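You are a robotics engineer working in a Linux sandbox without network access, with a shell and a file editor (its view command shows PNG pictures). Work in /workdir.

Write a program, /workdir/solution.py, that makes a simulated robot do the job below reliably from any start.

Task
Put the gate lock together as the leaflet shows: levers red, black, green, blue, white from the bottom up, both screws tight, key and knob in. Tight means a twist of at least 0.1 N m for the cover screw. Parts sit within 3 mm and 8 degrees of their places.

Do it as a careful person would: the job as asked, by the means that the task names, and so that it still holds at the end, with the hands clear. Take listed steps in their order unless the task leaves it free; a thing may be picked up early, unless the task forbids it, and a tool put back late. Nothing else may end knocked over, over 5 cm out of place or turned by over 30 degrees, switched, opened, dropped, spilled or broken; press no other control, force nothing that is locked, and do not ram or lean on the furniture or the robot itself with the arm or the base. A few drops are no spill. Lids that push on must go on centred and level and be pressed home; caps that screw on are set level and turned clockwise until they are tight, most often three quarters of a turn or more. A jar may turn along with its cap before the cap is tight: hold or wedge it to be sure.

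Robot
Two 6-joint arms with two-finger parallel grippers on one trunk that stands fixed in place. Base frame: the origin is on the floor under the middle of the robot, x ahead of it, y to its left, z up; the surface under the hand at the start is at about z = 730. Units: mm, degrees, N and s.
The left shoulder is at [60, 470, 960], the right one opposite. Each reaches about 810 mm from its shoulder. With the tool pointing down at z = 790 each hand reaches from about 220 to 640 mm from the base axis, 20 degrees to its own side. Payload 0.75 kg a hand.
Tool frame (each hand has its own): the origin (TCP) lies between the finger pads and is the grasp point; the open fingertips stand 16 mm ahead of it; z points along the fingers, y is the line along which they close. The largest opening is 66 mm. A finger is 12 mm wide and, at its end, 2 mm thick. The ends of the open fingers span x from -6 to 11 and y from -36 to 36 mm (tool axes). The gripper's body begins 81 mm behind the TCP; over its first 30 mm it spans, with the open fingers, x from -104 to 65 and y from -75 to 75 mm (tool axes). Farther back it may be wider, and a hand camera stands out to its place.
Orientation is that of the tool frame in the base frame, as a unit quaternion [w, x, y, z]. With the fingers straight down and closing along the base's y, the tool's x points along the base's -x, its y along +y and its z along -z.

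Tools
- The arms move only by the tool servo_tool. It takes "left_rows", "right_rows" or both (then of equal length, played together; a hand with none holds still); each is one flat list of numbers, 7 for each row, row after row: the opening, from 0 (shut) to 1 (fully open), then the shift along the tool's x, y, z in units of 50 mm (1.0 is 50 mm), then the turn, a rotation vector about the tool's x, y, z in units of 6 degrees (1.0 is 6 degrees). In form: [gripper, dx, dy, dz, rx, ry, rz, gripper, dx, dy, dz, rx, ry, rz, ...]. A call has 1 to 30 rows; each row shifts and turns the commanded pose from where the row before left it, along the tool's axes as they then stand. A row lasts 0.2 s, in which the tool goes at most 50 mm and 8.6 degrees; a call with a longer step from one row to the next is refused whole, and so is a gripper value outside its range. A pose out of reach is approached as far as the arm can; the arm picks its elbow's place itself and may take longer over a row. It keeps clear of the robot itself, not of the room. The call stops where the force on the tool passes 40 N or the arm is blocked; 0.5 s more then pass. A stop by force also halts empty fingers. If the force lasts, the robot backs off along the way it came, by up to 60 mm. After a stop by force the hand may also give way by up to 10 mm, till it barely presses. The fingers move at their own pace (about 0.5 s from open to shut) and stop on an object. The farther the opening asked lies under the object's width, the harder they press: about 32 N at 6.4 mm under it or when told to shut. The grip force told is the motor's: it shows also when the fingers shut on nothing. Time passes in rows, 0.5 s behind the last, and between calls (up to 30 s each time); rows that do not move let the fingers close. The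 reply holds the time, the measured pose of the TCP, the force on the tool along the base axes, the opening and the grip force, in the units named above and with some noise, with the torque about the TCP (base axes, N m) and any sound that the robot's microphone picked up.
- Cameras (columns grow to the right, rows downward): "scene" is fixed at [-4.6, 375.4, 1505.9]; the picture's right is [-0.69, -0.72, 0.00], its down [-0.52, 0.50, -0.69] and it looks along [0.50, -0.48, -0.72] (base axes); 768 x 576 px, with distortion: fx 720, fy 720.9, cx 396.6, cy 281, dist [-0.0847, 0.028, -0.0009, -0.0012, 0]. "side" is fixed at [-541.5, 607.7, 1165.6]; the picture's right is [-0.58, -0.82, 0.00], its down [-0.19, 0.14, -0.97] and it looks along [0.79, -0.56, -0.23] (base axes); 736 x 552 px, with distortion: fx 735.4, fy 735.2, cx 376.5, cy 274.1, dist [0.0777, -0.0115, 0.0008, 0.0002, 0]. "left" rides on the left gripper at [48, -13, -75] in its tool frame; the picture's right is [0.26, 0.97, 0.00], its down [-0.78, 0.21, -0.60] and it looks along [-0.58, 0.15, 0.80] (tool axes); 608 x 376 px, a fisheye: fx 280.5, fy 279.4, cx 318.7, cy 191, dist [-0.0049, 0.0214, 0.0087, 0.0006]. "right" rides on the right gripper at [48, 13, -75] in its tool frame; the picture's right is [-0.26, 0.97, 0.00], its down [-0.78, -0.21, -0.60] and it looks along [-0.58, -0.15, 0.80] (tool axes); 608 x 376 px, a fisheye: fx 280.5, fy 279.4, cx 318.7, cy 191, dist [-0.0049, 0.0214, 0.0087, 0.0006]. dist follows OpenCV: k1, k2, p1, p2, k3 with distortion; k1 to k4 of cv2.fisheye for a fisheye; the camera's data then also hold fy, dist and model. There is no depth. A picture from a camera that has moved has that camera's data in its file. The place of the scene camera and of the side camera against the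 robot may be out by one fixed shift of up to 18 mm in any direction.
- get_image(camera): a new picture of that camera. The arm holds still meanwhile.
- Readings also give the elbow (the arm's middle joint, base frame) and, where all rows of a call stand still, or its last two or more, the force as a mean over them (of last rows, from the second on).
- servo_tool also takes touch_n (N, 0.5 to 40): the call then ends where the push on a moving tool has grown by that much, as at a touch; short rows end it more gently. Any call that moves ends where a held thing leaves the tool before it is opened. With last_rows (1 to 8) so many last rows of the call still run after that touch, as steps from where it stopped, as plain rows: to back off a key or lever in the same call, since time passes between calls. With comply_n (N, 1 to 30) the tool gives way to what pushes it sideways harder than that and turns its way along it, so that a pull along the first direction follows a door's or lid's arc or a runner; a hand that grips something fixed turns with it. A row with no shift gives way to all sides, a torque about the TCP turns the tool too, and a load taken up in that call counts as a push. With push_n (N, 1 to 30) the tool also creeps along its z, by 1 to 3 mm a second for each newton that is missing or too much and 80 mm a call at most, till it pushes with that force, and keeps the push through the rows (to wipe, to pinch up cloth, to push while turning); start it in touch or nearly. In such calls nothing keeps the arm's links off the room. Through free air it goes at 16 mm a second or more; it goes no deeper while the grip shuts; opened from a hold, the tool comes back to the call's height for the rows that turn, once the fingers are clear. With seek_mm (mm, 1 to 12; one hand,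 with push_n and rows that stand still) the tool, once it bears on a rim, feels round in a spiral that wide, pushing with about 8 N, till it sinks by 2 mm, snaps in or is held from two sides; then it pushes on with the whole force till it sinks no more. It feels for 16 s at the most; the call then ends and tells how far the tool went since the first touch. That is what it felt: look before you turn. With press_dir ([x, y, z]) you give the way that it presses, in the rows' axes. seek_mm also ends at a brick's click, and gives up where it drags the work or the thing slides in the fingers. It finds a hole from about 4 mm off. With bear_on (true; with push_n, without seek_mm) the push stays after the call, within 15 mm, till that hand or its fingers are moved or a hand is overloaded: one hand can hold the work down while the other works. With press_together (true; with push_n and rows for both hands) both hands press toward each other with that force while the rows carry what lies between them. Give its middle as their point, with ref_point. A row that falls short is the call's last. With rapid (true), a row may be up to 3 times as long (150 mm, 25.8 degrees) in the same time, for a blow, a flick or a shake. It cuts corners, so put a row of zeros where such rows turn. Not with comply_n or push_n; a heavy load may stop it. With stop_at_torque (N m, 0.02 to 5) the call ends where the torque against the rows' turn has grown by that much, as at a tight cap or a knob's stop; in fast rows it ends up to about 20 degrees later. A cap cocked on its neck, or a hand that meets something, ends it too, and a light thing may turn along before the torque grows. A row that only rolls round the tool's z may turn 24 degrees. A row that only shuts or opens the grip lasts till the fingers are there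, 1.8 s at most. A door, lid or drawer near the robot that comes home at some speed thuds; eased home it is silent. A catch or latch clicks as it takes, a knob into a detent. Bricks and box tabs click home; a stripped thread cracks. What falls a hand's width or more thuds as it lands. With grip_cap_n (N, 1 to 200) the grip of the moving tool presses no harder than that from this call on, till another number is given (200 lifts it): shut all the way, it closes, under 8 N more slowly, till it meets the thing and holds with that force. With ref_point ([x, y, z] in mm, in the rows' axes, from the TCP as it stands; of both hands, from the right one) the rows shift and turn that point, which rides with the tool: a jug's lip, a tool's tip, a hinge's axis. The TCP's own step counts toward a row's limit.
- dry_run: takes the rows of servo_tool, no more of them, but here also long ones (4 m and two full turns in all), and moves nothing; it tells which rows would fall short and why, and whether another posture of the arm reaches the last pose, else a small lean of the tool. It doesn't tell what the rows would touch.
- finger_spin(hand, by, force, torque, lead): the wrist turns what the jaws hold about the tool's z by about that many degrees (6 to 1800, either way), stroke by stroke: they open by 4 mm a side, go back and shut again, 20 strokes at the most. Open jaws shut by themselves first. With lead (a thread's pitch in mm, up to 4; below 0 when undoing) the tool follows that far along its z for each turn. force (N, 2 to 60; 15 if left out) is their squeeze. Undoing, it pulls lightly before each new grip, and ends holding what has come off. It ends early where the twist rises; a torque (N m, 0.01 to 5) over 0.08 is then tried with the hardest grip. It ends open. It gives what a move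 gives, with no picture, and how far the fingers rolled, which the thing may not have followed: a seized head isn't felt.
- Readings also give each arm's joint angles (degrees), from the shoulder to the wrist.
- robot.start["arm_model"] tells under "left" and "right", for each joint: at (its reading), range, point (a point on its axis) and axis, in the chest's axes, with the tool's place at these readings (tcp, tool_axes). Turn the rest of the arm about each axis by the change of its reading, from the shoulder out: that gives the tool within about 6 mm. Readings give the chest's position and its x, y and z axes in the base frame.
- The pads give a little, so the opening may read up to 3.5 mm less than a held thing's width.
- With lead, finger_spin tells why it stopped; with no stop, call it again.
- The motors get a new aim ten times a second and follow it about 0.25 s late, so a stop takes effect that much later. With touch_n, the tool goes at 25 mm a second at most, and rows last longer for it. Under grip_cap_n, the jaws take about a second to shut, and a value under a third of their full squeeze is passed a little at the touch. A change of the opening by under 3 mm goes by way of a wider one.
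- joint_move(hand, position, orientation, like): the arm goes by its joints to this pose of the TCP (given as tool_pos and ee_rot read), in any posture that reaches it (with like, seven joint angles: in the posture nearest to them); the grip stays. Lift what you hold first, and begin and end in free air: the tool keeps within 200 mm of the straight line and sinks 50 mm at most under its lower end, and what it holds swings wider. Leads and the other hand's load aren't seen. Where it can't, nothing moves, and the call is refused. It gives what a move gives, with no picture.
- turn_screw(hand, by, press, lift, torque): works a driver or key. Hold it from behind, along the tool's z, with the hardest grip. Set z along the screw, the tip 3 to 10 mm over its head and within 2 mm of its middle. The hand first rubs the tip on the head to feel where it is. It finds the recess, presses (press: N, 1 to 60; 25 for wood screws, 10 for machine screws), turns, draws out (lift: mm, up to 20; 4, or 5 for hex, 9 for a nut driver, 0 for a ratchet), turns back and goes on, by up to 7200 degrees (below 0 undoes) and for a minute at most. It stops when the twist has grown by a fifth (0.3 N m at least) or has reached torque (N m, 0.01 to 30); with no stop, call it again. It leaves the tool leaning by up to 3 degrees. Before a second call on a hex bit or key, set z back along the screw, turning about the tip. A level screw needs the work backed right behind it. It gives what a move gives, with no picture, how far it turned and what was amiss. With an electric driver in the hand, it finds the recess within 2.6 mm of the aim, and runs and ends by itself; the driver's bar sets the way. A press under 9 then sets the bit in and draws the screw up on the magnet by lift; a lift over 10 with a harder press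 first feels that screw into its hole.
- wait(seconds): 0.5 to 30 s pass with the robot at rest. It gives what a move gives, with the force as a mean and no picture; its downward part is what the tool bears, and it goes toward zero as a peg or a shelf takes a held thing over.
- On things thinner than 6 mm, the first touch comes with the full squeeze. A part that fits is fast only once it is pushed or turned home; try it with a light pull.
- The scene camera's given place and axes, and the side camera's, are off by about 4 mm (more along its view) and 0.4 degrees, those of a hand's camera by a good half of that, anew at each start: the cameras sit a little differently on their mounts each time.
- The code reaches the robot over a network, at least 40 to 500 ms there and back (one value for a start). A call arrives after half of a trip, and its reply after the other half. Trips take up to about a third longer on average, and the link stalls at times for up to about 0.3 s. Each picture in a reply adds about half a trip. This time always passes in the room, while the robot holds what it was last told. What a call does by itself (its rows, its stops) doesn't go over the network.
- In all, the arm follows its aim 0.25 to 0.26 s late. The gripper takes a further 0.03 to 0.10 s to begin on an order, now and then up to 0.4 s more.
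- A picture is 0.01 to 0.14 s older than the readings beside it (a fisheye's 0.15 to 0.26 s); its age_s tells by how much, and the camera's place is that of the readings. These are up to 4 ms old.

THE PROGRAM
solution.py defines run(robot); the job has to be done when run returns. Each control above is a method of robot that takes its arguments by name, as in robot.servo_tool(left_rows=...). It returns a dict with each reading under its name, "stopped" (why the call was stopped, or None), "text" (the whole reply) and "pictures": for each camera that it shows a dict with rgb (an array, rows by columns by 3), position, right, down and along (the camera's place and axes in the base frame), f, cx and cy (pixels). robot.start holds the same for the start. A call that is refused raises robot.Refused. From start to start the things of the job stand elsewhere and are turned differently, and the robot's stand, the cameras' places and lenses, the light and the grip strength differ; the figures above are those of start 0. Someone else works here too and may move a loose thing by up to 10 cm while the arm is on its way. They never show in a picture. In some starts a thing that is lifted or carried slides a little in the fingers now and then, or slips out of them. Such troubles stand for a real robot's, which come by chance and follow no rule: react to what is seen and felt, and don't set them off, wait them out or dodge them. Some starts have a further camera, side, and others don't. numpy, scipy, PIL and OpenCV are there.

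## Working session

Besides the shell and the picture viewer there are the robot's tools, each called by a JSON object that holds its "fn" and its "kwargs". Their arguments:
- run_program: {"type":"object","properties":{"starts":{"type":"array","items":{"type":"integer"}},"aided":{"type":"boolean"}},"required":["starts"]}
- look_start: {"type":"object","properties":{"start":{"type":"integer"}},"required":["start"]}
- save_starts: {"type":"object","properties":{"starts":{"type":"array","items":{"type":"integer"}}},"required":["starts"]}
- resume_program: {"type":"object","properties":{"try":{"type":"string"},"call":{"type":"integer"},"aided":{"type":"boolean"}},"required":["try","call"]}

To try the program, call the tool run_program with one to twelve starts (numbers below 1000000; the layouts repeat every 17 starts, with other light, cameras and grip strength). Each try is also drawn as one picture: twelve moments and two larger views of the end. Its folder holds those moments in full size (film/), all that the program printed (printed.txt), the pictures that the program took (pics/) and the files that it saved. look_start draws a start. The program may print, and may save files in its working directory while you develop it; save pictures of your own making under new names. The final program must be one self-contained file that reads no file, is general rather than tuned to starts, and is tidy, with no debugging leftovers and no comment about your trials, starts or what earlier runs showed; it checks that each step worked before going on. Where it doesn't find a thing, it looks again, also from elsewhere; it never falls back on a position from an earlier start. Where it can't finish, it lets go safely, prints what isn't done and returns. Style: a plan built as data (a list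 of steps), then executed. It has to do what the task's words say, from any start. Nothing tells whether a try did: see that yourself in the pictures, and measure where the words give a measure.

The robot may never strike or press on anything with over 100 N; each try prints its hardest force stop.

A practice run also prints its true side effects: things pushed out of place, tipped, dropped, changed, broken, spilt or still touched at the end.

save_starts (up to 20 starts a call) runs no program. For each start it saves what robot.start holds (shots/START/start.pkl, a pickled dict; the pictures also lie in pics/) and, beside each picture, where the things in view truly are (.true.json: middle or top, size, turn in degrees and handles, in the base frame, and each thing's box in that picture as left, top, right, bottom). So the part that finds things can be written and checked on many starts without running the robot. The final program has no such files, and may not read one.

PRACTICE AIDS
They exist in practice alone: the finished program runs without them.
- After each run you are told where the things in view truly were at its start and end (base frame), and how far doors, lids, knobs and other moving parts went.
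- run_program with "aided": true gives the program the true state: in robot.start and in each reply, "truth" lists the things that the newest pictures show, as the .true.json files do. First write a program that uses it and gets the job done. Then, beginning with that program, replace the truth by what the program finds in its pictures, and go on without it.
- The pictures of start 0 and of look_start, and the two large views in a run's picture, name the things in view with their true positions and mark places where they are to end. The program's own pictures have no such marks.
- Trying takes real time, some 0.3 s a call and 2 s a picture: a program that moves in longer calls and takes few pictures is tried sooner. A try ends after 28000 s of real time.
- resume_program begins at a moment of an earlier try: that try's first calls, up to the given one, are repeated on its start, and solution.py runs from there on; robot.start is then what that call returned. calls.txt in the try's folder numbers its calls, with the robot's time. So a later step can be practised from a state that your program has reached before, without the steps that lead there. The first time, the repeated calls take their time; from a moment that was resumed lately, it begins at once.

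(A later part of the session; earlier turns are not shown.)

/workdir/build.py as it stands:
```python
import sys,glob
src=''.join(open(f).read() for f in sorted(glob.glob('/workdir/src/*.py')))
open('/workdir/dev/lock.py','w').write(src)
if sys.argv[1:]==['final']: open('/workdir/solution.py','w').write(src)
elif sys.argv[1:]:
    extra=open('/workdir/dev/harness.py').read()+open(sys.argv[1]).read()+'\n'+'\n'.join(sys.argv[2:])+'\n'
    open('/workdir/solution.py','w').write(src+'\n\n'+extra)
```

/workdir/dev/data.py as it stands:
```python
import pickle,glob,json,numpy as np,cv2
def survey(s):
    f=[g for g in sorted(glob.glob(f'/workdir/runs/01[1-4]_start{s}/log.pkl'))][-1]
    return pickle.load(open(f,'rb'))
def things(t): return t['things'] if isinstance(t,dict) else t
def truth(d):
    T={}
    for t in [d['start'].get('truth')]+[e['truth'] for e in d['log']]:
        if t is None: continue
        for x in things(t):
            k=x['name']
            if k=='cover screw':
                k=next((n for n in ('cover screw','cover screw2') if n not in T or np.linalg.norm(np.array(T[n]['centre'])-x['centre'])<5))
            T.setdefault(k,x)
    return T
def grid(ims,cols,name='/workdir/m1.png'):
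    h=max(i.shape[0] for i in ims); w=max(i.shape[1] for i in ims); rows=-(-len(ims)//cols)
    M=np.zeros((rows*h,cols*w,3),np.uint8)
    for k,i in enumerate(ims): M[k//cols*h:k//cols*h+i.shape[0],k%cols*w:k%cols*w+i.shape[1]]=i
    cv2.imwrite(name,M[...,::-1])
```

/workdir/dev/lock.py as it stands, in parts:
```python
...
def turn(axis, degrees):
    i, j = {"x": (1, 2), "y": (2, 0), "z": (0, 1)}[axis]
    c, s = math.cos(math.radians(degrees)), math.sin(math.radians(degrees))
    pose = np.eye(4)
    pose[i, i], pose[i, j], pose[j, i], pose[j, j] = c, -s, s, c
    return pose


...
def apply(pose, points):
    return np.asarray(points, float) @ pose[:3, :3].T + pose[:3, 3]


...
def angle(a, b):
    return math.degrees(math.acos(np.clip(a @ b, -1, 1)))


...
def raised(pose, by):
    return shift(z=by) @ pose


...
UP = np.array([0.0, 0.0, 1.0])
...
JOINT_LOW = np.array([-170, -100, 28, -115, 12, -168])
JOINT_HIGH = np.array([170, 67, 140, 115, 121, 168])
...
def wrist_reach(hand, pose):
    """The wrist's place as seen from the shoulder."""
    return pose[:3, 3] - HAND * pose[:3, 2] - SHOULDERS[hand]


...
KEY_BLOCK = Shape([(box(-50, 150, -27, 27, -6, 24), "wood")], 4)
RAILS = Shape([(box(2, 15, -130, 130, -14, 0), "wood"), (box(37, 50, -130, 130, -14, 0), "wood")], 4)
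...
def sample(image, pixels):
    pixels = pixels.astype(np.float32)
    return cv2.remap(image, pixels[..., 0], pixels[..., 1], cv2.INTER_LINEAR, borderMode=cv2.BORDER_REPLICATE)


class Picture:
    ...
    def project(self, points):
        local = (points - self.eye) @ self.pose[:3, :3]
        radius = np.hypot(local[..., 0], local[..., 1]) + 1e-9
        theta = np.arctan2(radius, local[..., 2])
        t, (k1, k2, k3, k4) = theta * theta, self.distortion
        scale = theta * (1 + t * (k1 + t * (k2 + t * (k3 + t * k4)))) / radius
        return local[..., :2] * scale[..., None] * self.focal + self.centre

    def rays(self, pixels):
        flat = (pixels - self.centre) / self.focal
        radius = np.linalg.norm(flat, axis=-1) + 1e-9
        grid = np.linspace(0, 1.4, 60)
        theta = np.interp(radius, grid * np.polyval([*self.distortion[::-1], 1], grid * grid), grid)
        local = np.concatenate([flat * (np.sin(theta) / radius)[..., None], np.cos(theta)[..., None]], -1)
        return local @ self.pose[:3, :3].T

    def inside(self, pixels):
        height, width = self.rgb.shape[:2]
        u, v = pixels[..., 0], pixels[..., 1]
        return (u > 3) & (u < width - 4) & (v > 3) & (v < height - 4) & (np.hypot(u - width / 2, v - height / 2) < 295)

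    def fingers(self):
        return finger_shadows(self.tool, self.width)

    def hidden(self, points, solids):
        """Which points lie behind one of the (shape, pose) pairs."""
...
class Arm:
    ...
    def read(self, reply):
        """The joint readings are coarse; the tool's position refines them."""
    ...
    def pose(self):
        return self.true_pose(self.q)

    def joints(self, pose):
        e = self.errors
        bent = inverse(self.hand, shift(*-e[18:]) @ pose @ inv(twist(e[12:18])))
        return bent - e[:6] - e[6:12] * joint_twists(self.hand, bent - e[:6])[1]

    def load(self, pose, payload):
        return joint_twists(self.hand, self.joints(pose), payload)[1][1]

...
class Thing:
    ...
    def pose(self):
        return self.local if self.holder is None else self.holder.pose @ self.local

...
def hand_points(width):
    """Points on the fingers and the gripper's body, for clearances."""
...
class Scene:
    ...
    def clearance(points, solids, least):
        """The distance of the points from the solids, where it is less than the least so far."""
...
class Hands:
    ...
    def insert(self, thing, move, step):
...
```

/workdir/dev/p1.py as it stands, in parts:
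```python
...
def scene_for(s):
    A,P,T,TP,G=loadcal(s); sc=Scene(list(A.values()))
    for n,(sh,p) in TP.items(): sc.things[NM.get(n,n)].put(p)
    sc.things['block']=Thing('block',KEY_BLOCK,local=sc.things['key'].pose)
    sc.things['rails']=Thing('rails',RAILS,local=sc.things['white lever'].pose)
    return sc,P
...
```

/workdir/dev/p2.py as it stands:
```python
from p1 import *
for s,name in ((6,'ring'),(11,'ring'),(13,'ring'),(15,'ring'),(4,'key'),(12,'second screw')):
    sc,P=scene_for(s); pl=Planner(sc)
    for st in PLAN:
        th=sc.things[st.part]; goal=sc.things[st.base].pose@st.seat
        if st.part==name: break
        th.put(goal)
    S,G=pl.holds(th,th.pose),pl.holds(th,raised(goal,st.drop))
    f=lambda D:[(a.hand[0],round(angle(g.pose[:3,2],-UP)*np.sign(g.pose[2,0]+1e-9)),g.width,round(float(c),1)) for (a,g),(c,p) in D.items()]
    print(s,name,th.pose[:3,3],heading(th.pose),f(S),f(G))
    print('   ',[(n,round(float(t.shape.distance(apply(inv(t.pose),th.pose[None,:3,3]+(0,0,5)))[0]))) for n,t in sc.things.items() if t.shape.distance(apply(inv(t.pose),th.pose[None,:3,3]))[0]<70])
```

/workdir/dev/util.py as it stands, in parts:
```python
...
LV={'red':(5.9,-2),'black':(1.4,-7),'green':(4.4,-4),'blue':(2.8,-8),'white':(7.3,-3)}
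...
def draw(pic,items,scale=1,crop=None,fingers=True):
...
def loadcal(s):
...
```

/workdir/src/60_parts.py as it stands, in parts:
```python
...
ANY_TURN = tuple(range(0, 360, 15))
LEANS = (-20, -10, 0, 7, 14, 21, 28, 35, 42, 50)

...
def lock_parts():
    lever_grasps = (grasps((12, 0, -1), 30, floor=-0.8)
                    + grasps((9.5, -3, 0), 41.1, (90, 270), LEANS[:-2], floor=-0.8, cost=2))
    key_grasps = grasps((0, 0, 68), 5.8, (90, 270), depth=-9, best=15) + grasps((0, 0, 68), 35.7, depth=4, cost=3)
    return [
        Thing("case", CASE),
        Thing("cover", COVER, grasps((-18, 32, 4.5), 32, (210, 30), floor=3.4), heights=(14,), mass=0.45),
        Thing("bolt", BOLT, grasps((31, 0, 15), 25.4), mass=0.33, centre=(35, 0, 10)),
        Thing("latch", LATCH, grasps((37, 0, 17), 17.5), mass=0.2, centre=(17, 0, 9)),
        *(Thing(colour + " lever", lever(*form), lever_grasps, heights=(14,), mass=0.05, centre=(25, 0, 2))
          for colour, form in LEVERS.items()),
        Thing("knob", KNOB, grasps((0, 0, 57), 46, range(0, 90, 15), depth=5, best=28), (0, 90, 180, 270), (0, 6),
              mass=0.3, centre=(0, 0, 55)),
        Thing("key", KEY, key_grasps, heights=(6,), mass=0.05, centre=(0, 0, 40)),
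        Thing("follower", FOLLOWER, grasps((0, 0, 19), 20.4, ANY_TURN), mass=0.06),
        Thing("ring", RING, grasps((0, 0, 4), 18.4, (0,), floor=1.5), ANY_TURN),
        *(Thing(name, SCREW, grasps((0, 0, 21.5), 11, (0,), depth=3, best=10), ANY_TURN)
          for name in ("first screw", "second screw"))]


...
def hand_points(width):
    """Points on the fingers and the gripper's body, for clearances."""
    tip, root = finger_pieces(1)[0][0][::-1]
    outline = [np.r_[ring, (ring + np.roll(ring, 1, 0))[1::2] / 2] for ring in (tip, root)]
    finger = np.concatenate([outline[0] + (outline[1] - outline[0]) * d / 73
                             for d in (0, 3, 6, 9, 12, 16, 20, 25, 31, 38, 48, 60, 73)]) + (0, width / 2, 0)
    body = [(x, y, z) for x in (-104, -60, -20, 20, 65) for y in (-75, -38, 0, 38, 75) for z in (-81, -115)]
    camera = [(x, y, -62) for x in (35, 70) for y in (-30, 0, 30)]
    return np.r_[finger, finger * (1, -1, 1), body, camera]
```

View /workdir/m1.png

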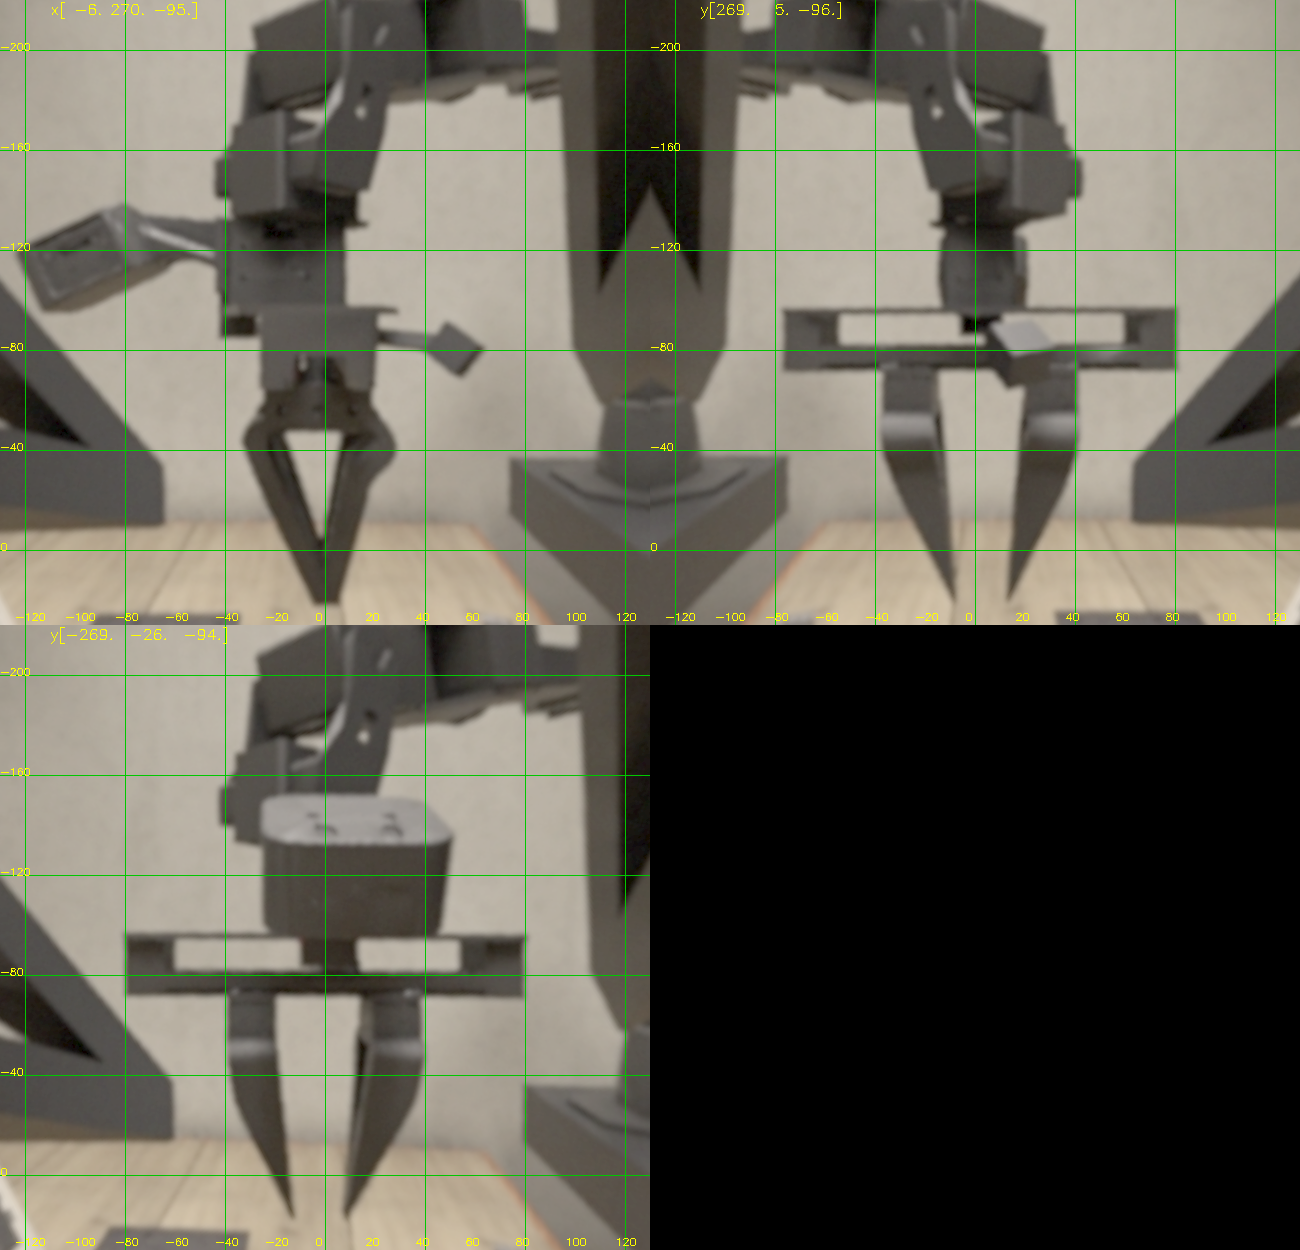

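```bash
cd /workdir; python3 - <<'E'
f='src/60_parts.py'; s=open(f).read()
a=s.index('    body = [(x, y, z)')
s=s[:a]+'''    rail = itertools.product((-24, 24), range(-75, 76, 15), (-78,))
    cameras = [(x, y, z) for x, z in ((40, -80), (55, -73), (66, -85), (-45, -88), (-75, -108), (-112, -98))
               for y in (-26, -13, 0, 13, 26)]
    wrist = itertools.product((-30, 30), (-30, 0, 30), (-110, -140, -170, -200))
    return np.r_[finger, finger * (1, -1, 1), [*rail, *cameras, *wrist]]
'''
s=s.replace("35, 42, 50)","35, 42, 49, 56)").replace("LEANS[:-2]","LEANS[:-3]")
open(f,'w').write(s)
E
python3 build.py; cd dev; sed -i 's/,f(S),f(G))/,f(S))/' p2.py; OMP_NUM_THREADS=1 python3 p2.py; cat > /tmp/v.py <<'E'
import sys; sys.path.insert(0,'/workdir/dev')
from util import *
ims=[]
for s,n in ((11,'ring'),(13,'ring'),(12,'screw2'),(4,'key')):
    A,P,T,TP,G=loadcal(s); c=TP[n][1][:3,3]
    ps=sorted([p for p in P if p.inside(p.project(c)) and not p.hidden(c[None],p.fingers())[0]],key=lambda p:np.linalg.norm(p.eye-c))
    ims.append(draw(ps[0],[TP[n]],3,(ps[0].project(c),75)))
grid(ims,4)
E
OMP_NUM_THREADS=1 python3 /tmp/v.py
```

```text
6 ring [676.71 114.45 730.  ] 58.03846145562574 []
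    [('ring', -4)]
11 ring [ 452.97 -274.01  730.  ] -84.65253010670595 []
    [('cover', 9), ('bolt', 67), ('ring', -4), ('block', 61)]
13 ring [634.94 -65.83 730.  ] -170.91122906090254 []
    [('key', 59), ('ring', -4), ('block', 32)]
15 ring [708.08 163.39 730.  ] -93.76709197899375 []
    [('ring', -4)]
4 key [592.15  29.22 736.  ] -84.03697487261796 []
    [('key', -5), ('block', -11)]
12 second screw [ 645.  -126.7  730. ] -3.0671064351252735 []
    [('second screw', -3), ('block', 43)]
```

View /workdir/m1.png

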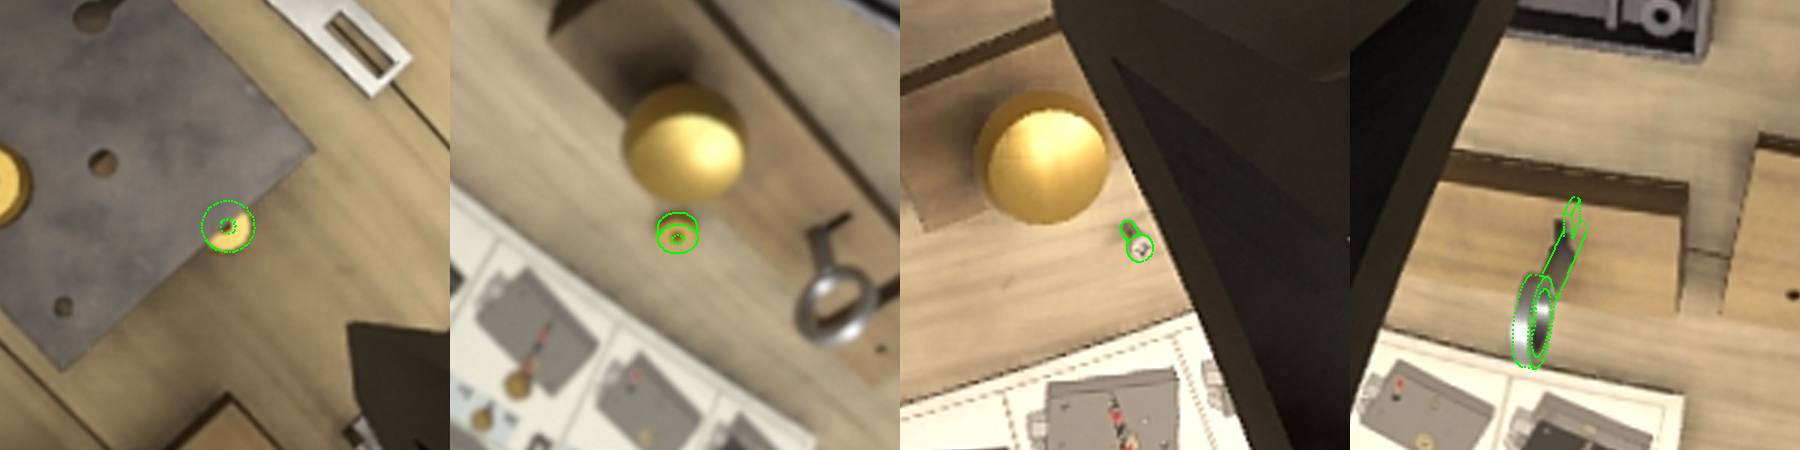

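```bash
cd /workdir/dev; cat > p3.py <<'E'
from p1 import *
for s,name in ((6,'ring'),(15,'ring'),(4,'key'),(13,'ring'),(12,'second screw')):
    sc,P=scene_for(s); th=sc.things[name]; R=[]
    for arm in sc.arms:
        for g in th.grasps:
            for t in th.turns:
                T=th.pose@turn('z',t)@g.pose; q=arm.joints(T); d=np.linalg.norm(wrist_reach(arm.hand,T))
                if d>600: continue
                pts=apply(raised(T,1.5),hand_points(g.width+5))
                near=min((sc.clearance(pts,[(o.shape,o.pose)],10),n) for n,o in sc.things.items() if o is not th)
                R.append((min((q-JOINT_LOW).min(),(JOINT_HIGH-q).min()),arm.hand,round(angle(T[:3,2],-UP)),g.width,round(d),q.round(),round(pts[:,2].min()-730,1),near))
    print(s,name)
    for r in sorted(R,key=lambda r:-min(r[0],r[-1][0]+3,r[-2]*9))[:4]: print('  ',r)
print({h:[(j['range']) for j in survey(0)['start']['arm_model'][h]['joints']] if 'joints' in survey(0)['start']['arm_model'][h] else survey(0)['start']['arm_model'][h] for h in ('left','right')})
E
OMP_NUM_THREADS=1 python3 p3.py
```

```text
6 ring
   (np.float64(1.8430362975949635), 'left', 56, 18.4, 550, array([ -34.,   65.,   60.,   91.,   15., -103.]), np.float64(3.0), (10, 'black lever'))
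   (np.float64(1.2724626805773482), 'left', 49, 18.4, 563, array([-34.,  66.,  54.,  47.,  18., -59.]), np.float64(3.0), (10, 'black lever'))
   (np.float64(1.0206505361177705), 'left', 56, 18.4, 554, array([-25.,  66.,  58., -85.,  19.,  95.]), np.float64(3.0), (10, 'black lever'))
   (np.float64(0.4214804670093315), 'left', 49, 18.4, 566, array([-25.,  67.,  52., -51.,  22.,  61.]), np.float64(3.0), (10, 'black lever'))
15 ring
   (np.float64(1.2966403166853837), 'left', 49, 18.4, 564, array([-27.,  66.,  55.,  32.,  14., -35.]), np.float64(3.0), (10, 'black lever'))
   (np.float64(1.0837383068158744), 'left', 49, 18.4, 565, array([-23.,  66.,  54., -33.,  16.,  41.]), np.float64(3.0), (10, 'black lever'))
   (np.float64(-1.12204392192643), 'left', 56, 18.4, 552, array([-23.,  65.,  60., -92.,  11., 100.]), np.float64(3.0), (np.float64(8.00729654445513), 'second screw'))
   (np.float64(-1.1917727150819672), 'left', 56, 18.4, 565, array([-32.,  68.,  54.,  80.,  25., -93.]), np.float64(3.0), (10, 'black lever'))
4 key
   (np.float64(2.081417864919402), 'left', 56, 5.8, 578, array([-54.,  65.,  45.,  65.,  54., -92.]), np.float64(76.4), (10, 'black lever'))
   (np.float64(1.2773210222231342), 'left', 49, 5.8, 586, array([-53.,  66.,  39.,  53.,  56., -81.]), np.float64(77.6), (10, 'black lever'))
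   (np.float64(0.6673830516994457), 'left', 56, 35.7, 581, array([-29.,  66.,  43., -58.,  52.,  88.]), np.float64(69.1), (10, 'black lever'))
   (np.float64(-0.35226349914675836), 'left', 49, 35.7, 589, array([-30.,  67.,  37., -46.,  55.,  76.]), np.float64(69.1), (10, 'black lever'))
13 ring
   (np.float64(0.7885741500665802), 'right', 42, 18.4, 574, array([ 30.,  66.,  49.,  36.,  28., -45.]), np.float64(3.0), (np.float64(-6.35442342225474), 'block'))
   (np.float64(-1.507743468989375), 'right', 35, 18.4, 587, array([ 37.,  69.,  41., -10.,  35.,  23.]), np.float64(3.0), (np.float64(-7.2180696693707205), 'knob'))
   (np.float64(3.187951200333714), 'right', 42, 18.4, 565, array([ 34.,  64.,  54.,  12.,  19., -11.]), np.float64(3.0), (np.float64(-7.270468744414757), 'block'))
   (np.float64(0.48952141208256705), 'right', 49, 18.4, 569, array([ 42.,  67.,  52., -54.,  28.,  78.]), np.float64(3.0), (np.float64(-7.766263455932517), 'block'))
12 second screw
   (np.float64(6.630603964924916), 'right', 56, 11, 535, array([  22.,   60.,   67.,   87.,   28., -110.]), np.float64(17.2), (np.float64(-2.6973609213360277), 'knob'))
   (np.float64(0.032284847545895445), 'right', 56, 11, 566, array([  19.,   67.,   53.,   70.,   45., -103.]), np.float64(17.2), (np.float64(0.8082540986533502), 'block'))
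   (np.float64(4.030861613549135), 'right', 56, 11, 548, array([ 41.,  63.,  62., -78.,  35., 101.]), np.float64(17.2), (np.float64(-2.9772705781289233), 'knob'))
   (np.float64(0.2261907226921238), 'right', 28, 11, 588, array([ 33.,  67.,  39., -14.,  48.,  26.]), np.float64(18.0), (np.float64(-3.603451028769882), 'knob'))
{'left': {'at': [33.5, 16.36, 0.0, 84.01, 0.05, 80.6, 33.31], 'range': [[-175.0, 175.0], [-104.0, 70.0], [0.0, 0.0], [2.0, 178.0], [-175.0, 175.0], [-105.0, 126.0], [-175.0, 175.0]], 'point': [[60.0, 470.0, -48.0], [60.0, 470.0, 0.0], [60.0, 470.0, 0.0], [178.1, 391.8, 271.1], [342.2, 283.2, 235.1], [424.2, 228.9, 217.1], [422.7, 229.8, 112.3]], 'axis': [[0.0, 0.0, -1.0], [0.552, 0.8339, 0.0], [0.0, 0.0, 0.0], [0.552, 0.8339, 0.0], [-0.8202, 0.5429, 0.1801], [0.5518, 0.834, -0.0009], [0.0147, -0.0086, 0.9999]], 'slides': [False, False, False, False, False, False, False], 'tcp': [421.3, 230.7, 17.3], 'tool_axes': [[-0.9999, 0.0022, 0.0139], [0.0024, 1.0, 0.0086], [-0.0139, 0.0086, -0.9999]]}, 'right': {'at': [52.81, 21.01, 0.0, 77.13, 0.04, 82.79, 52.54], 'range': [[-175.0, 175.0], [-104.0, 70.0], [0.0, 0.0], [2.0, 178.0], [-175.0, 175.0], [-105.0, 126.0], [-175.0, 175.0]], 'point': [[60.0, -470.0, -48.0], [60.0, -470.0, 0.0], [60.0, -470.0, 0.0], [158.6, -340.0, 258.7], [278.3, -182.3, 230.4], [338.1, -103.4, 216.2], [337.0, -104.8, 111.5]], 'axis': [[0.0, 0.0, 1.0], [-0.7966, 0.6044, 0.0], [0.0, 0.0, 0.0], [-0.7966, 0.6044, 0.0], [0.5984, 0.7886, -0.1416], [-0.7966, 0.6045, 0.0007], [-0.0104, -0.0125, -0.9999]], 'slides': [False, False, False, False, False, False, False], 'tcp': [336.1, -105.9, 16.5], 'tool_axes': [[-0.9999, -0.0037, 0.0096], [-0.0038, 0.9999, -0.0125], [-0.0096, -0.0125, -0.9999]]}}
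```

```bash
cd /workdir; sed -i 's/^JOINT_LOW = .*/JOINT_LOW = np.array([-170, -100, 24, -115, 10, -170])/; s/^JOINT_HIGH = .*/JOINT_HIGH = np.array([170, 70, 140, 115, 121, 170])/' src/10_geometry.py; python3 build.py; cd dev; cat > /tmp/v.py <<'E'
import sys; sys.path.insert(0,'/workdir/dev')
from util import *
A,P,T,TP,G=loadcal(int(sys.argv[1]))
grid([cv2.putText(p.rgb.copy(),f'{i} {p.arm.hand}',(3,14),0,.5,(255,255,0)) for i,p in enumerate(P)],3)
E
OMP_NUM_THREADS=1 python3 /tmp/v.py 13
```

```text
(no output)
```

View /workdir/m1.png

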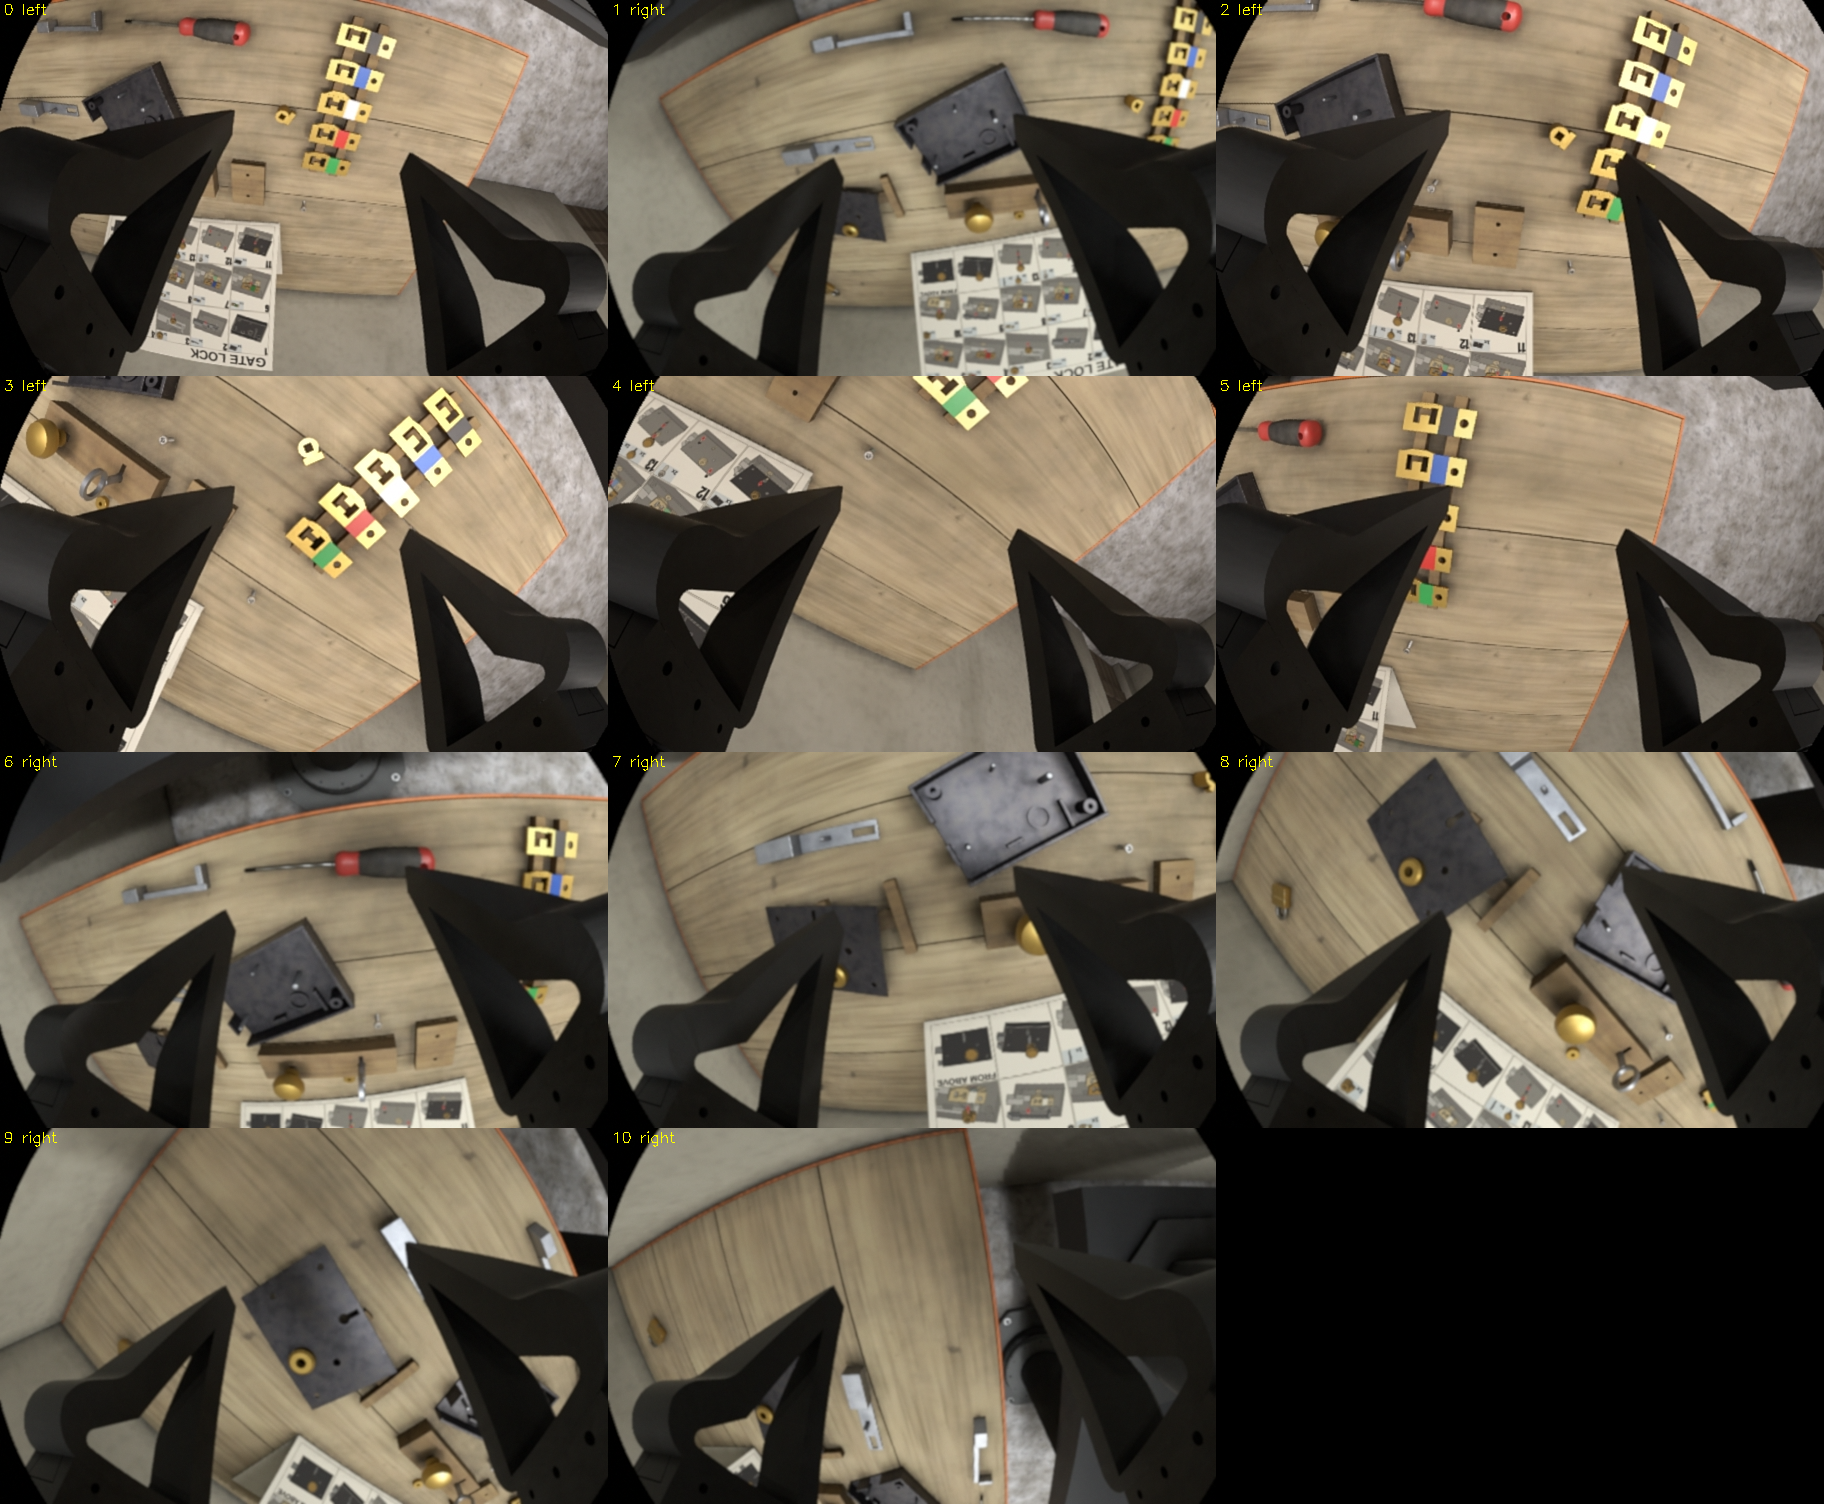

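```bash
cd /workdir/dev; cat > d1.py <<'E'
from util import *
import lock
def paint(p,shape,pose,mask,val=1,kinds=None):
    tri=shape.triangles[(shape.signs>0)&~np.isin(shape.kinds,('hole','pit'))]
    for t in np.round(p.project(apply(pose,tri))*8).astype(np.int32): cv2.fillConvexPoly(mask,t,val,shift=3)
rows=[]
for s in range(17):
    A,P,T,TP,G=loadcal(s)
    for k,p in enumerate(P):
        fing=np.zeros(p.rgb.shape[:2],np.uint8); v,u=np.mgrid[:376:4,:608:4]; px=np.stack([u,v],-1).reshape(-1,2).astype(float)
        r=p.rays(px); hid=p.hidden(p.eye+r*200,p.fingers()); w=p.eye+r*((730-p.eye[2])/np.minimum(r[:,2],-1e-3))[:,None]
        ok=~hid&p.inside(px)&(w[:,0]>240)&(w[:,0]<640)&(w[:,1]>-520)&(w[:,1]<330)
        lg=np.log(cv2.GaussianBlur(p.rgb.astype(np.float32),(0,0),.6)+4); F=np.stack([lg[...,1],lg[...,0]-lg[...,1],lg[...,2]-lg[...,1]],-1)
        ref=np.median(F[v,u].reshape(-1,3)[ok],0); F=F-ref
        sol=[x for x in TP.values()]
        def add(kind,pts,solids):
            pts=pts[p.inside(p.project(pts))]; pts=pts[~p.hidden(pts,solids+p.fingers())]
            if len(pts): f=sample(F,p.project(pts)[None])[0]; rows.extend((s,k,kind,*x,*ref) for x in f)
        rs=np.random.default_rng(0); R=lambda x0,x1,y0,y1,z,n=20: np.c_[rs.uniform(x0,x1,n),rs.uniform(y0,y1,n),np.full(n,z)]
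        add('table',w[ok][::15],sol+[(KEY_BLOCK,TP['key'][1]),(RAILS,TP['white'][1])])
        add('dark',apply(TP['case'][1],R(-70,70,-45,45,4.1)),sol); add('dark',apply(TP['cover'][1],R(10,70,-35,10,2.8)),[])
        add('steel',apply(TP['bolt'][1],R(28,72,-8,8,24.6)),sol); add('steel',apply(TP['latch'][1],R(34,54,-4,4,23.6)),sol)
        for n in('screw1','screw2'): add('screw',apply(TP[n][1],R(-2,2,-2,2,24.1,10)),sol)
        add('key',apply(TP['key'][1],R(-1,1,-3,3,86,10)),sol)
        add('knob',apply(TP['knob'][1],R(-12,12,-12,12,73)),sol); add('brass',apply(TP['ring'][1],R(-2,2,4.5,6.5,9.1,8)),sol); add('brass',apply(TP['follower'][1],R(-8,-6,-3,3,24.6,8)),sol)
        add('wood',apply(TP['key'][1],R(20,70,-20,20,24.1)),sol)
        for c in LV: add(c,apply(TP[c][1],R(12,22,-10,10,3.7,8)),sol); add('brass',apply(TP[c][1],R(-8,5,7,12,3.7,4)),sol)
pickle.dump(rows,open('colours.pkl','wb'))
E
cat > d2.py <<'E'
from util import *
rows=pickle.load(open('colours.pkl','rb')); K=np.array([r[2] for r in rows]); X=np.array([r[3:6] for r in rows]); ims=[]
print('ref',np.percentile([r[6:] for r in rows],[1,10,50,90,99],axis=0).T)
for k in dict.fromkeys(K):
    x=X[K==k]; print(k,len(x),*np.percentile(x,[3,15,50,85,97],axis=0).T)
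    two=[]
    for j,(lo,hi) in ((1,(-.8,.8)),(0,(-2.4,1.2))):
        H=np.histogram2d(x[:,j],x[:,2],140,[(lo,hi),(-1,1)])[0][::-1]; H=(255*np.log1p(H)/np.log1p(H.max())).astype(np.uint8); H=cv2.cvtColor(cv2.resize(H,(280,280),interpolation=0),cv2.COLOR_GRAY2RGB)
        H[:,140]=(0,90,0); H[int(280*hi/(hi-lo))]=(0,90,0); H[:,-1]=H[-1]=(90,0,0); two.append(H)
    ims.append(cv2.putText(np.hstack(two),k,(3,14),0,.5,(255,255,0)))
grid(ims,3)
E
export OMP_NUM_THREADS=1; python3 d1.py; python3 d2.py
```

```text
ref [[ 4.72  4.84  5.01  5.16  5.26]
 [ 0.08  0.1   0.13  0.17  0.2 ]
 [-0.31 -0.3  -0.24 -0.19 -0.15]]
table 39001 [-0.68 -0.18  0.03  0.15  0.25] [-0.03 -0.01  0.    0.02  0.08] [-0.09 -0.02 -0.    0.01  0.09]
dark 2507 [-0.94 -0.8  -0.53 -0.12  0.1 ] [-0.08 -0.08 -0.07 -0.05 -0.05] [0.18 0.2  0.22 0.24 0.25]
screw 1533 [-0.24 -0.09  0.08  0.3   0.44] [-0.13 -0.11 -0.06 -0.04 -0.02] [0.06 0.09 0.13 0.2  0.23]
red 661 [-0.65 -0.56 -0.4  -0.21 -0.04] [0.39 0.53 0.71 0.86 0.99] [-0.06  0.08  0.13  0.16  0.17]
brass 2850 [-0.18  0.02  0.28  0.49  0.58] [-0.16 -0.12  0.03  0.08  0.1 ] [-0.41 -0.38 -0.29 -0.1   0.14]
black 613 [-0.71 -0.53 -0.29 -0.17 -0.05] [-0.1  -0.09 -0.08 -0.07 -0.06] [0.16 0.17 0.19 0.2  0.21]
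green 727 [0.03 0.14 0.23 0.31 0.38] [-0.99 -0.94 -0.79 -0.62 -0.47] [-0.45 -0.42 -0.35 -0.26 -0.13]
blue 622 [-0.28 -0.15 -0.02  0.09  0.15] [-0.51 -0.43 -0.33 -0.28 -0.24] [0.39 0.58 0.64 0.71 0.76]
white 615 [0.31 0.37 0.48 0.6  0.68] [-0.18 -0.17 -0.13 -0.11 -0.1 ] [0.16 0.18 0.21 0.26 0.3 ]
steel 2838 [-0.17 -0.06  0.13  0.48  0.57] [-0.15 -0.12 -0.11 -0.1  -0.09] [0.18 0.2  0.22 0.24 0.26]
key 796 [-0.11  0.    0.14  0.35  0.58] [-0.12 -0.11 -0.09 -0.07 -0.05] [0.13 0.16 0.19 0.22 0.24]
knob 1395 [-0.26 -0.13  0.1   0.41  0.61] [-0.14 -0.04  0.08  0.1   0.12] [-0.46 -0.44 -0.4  -0.23  0.08]
wood 1832 [-0.37 -0.16 -0.06  0.03  0.08] [0.05 0.06 0.07 0.08 0.09] [-0.11 -0.1  -0.08 -0.07 -0.06]
```

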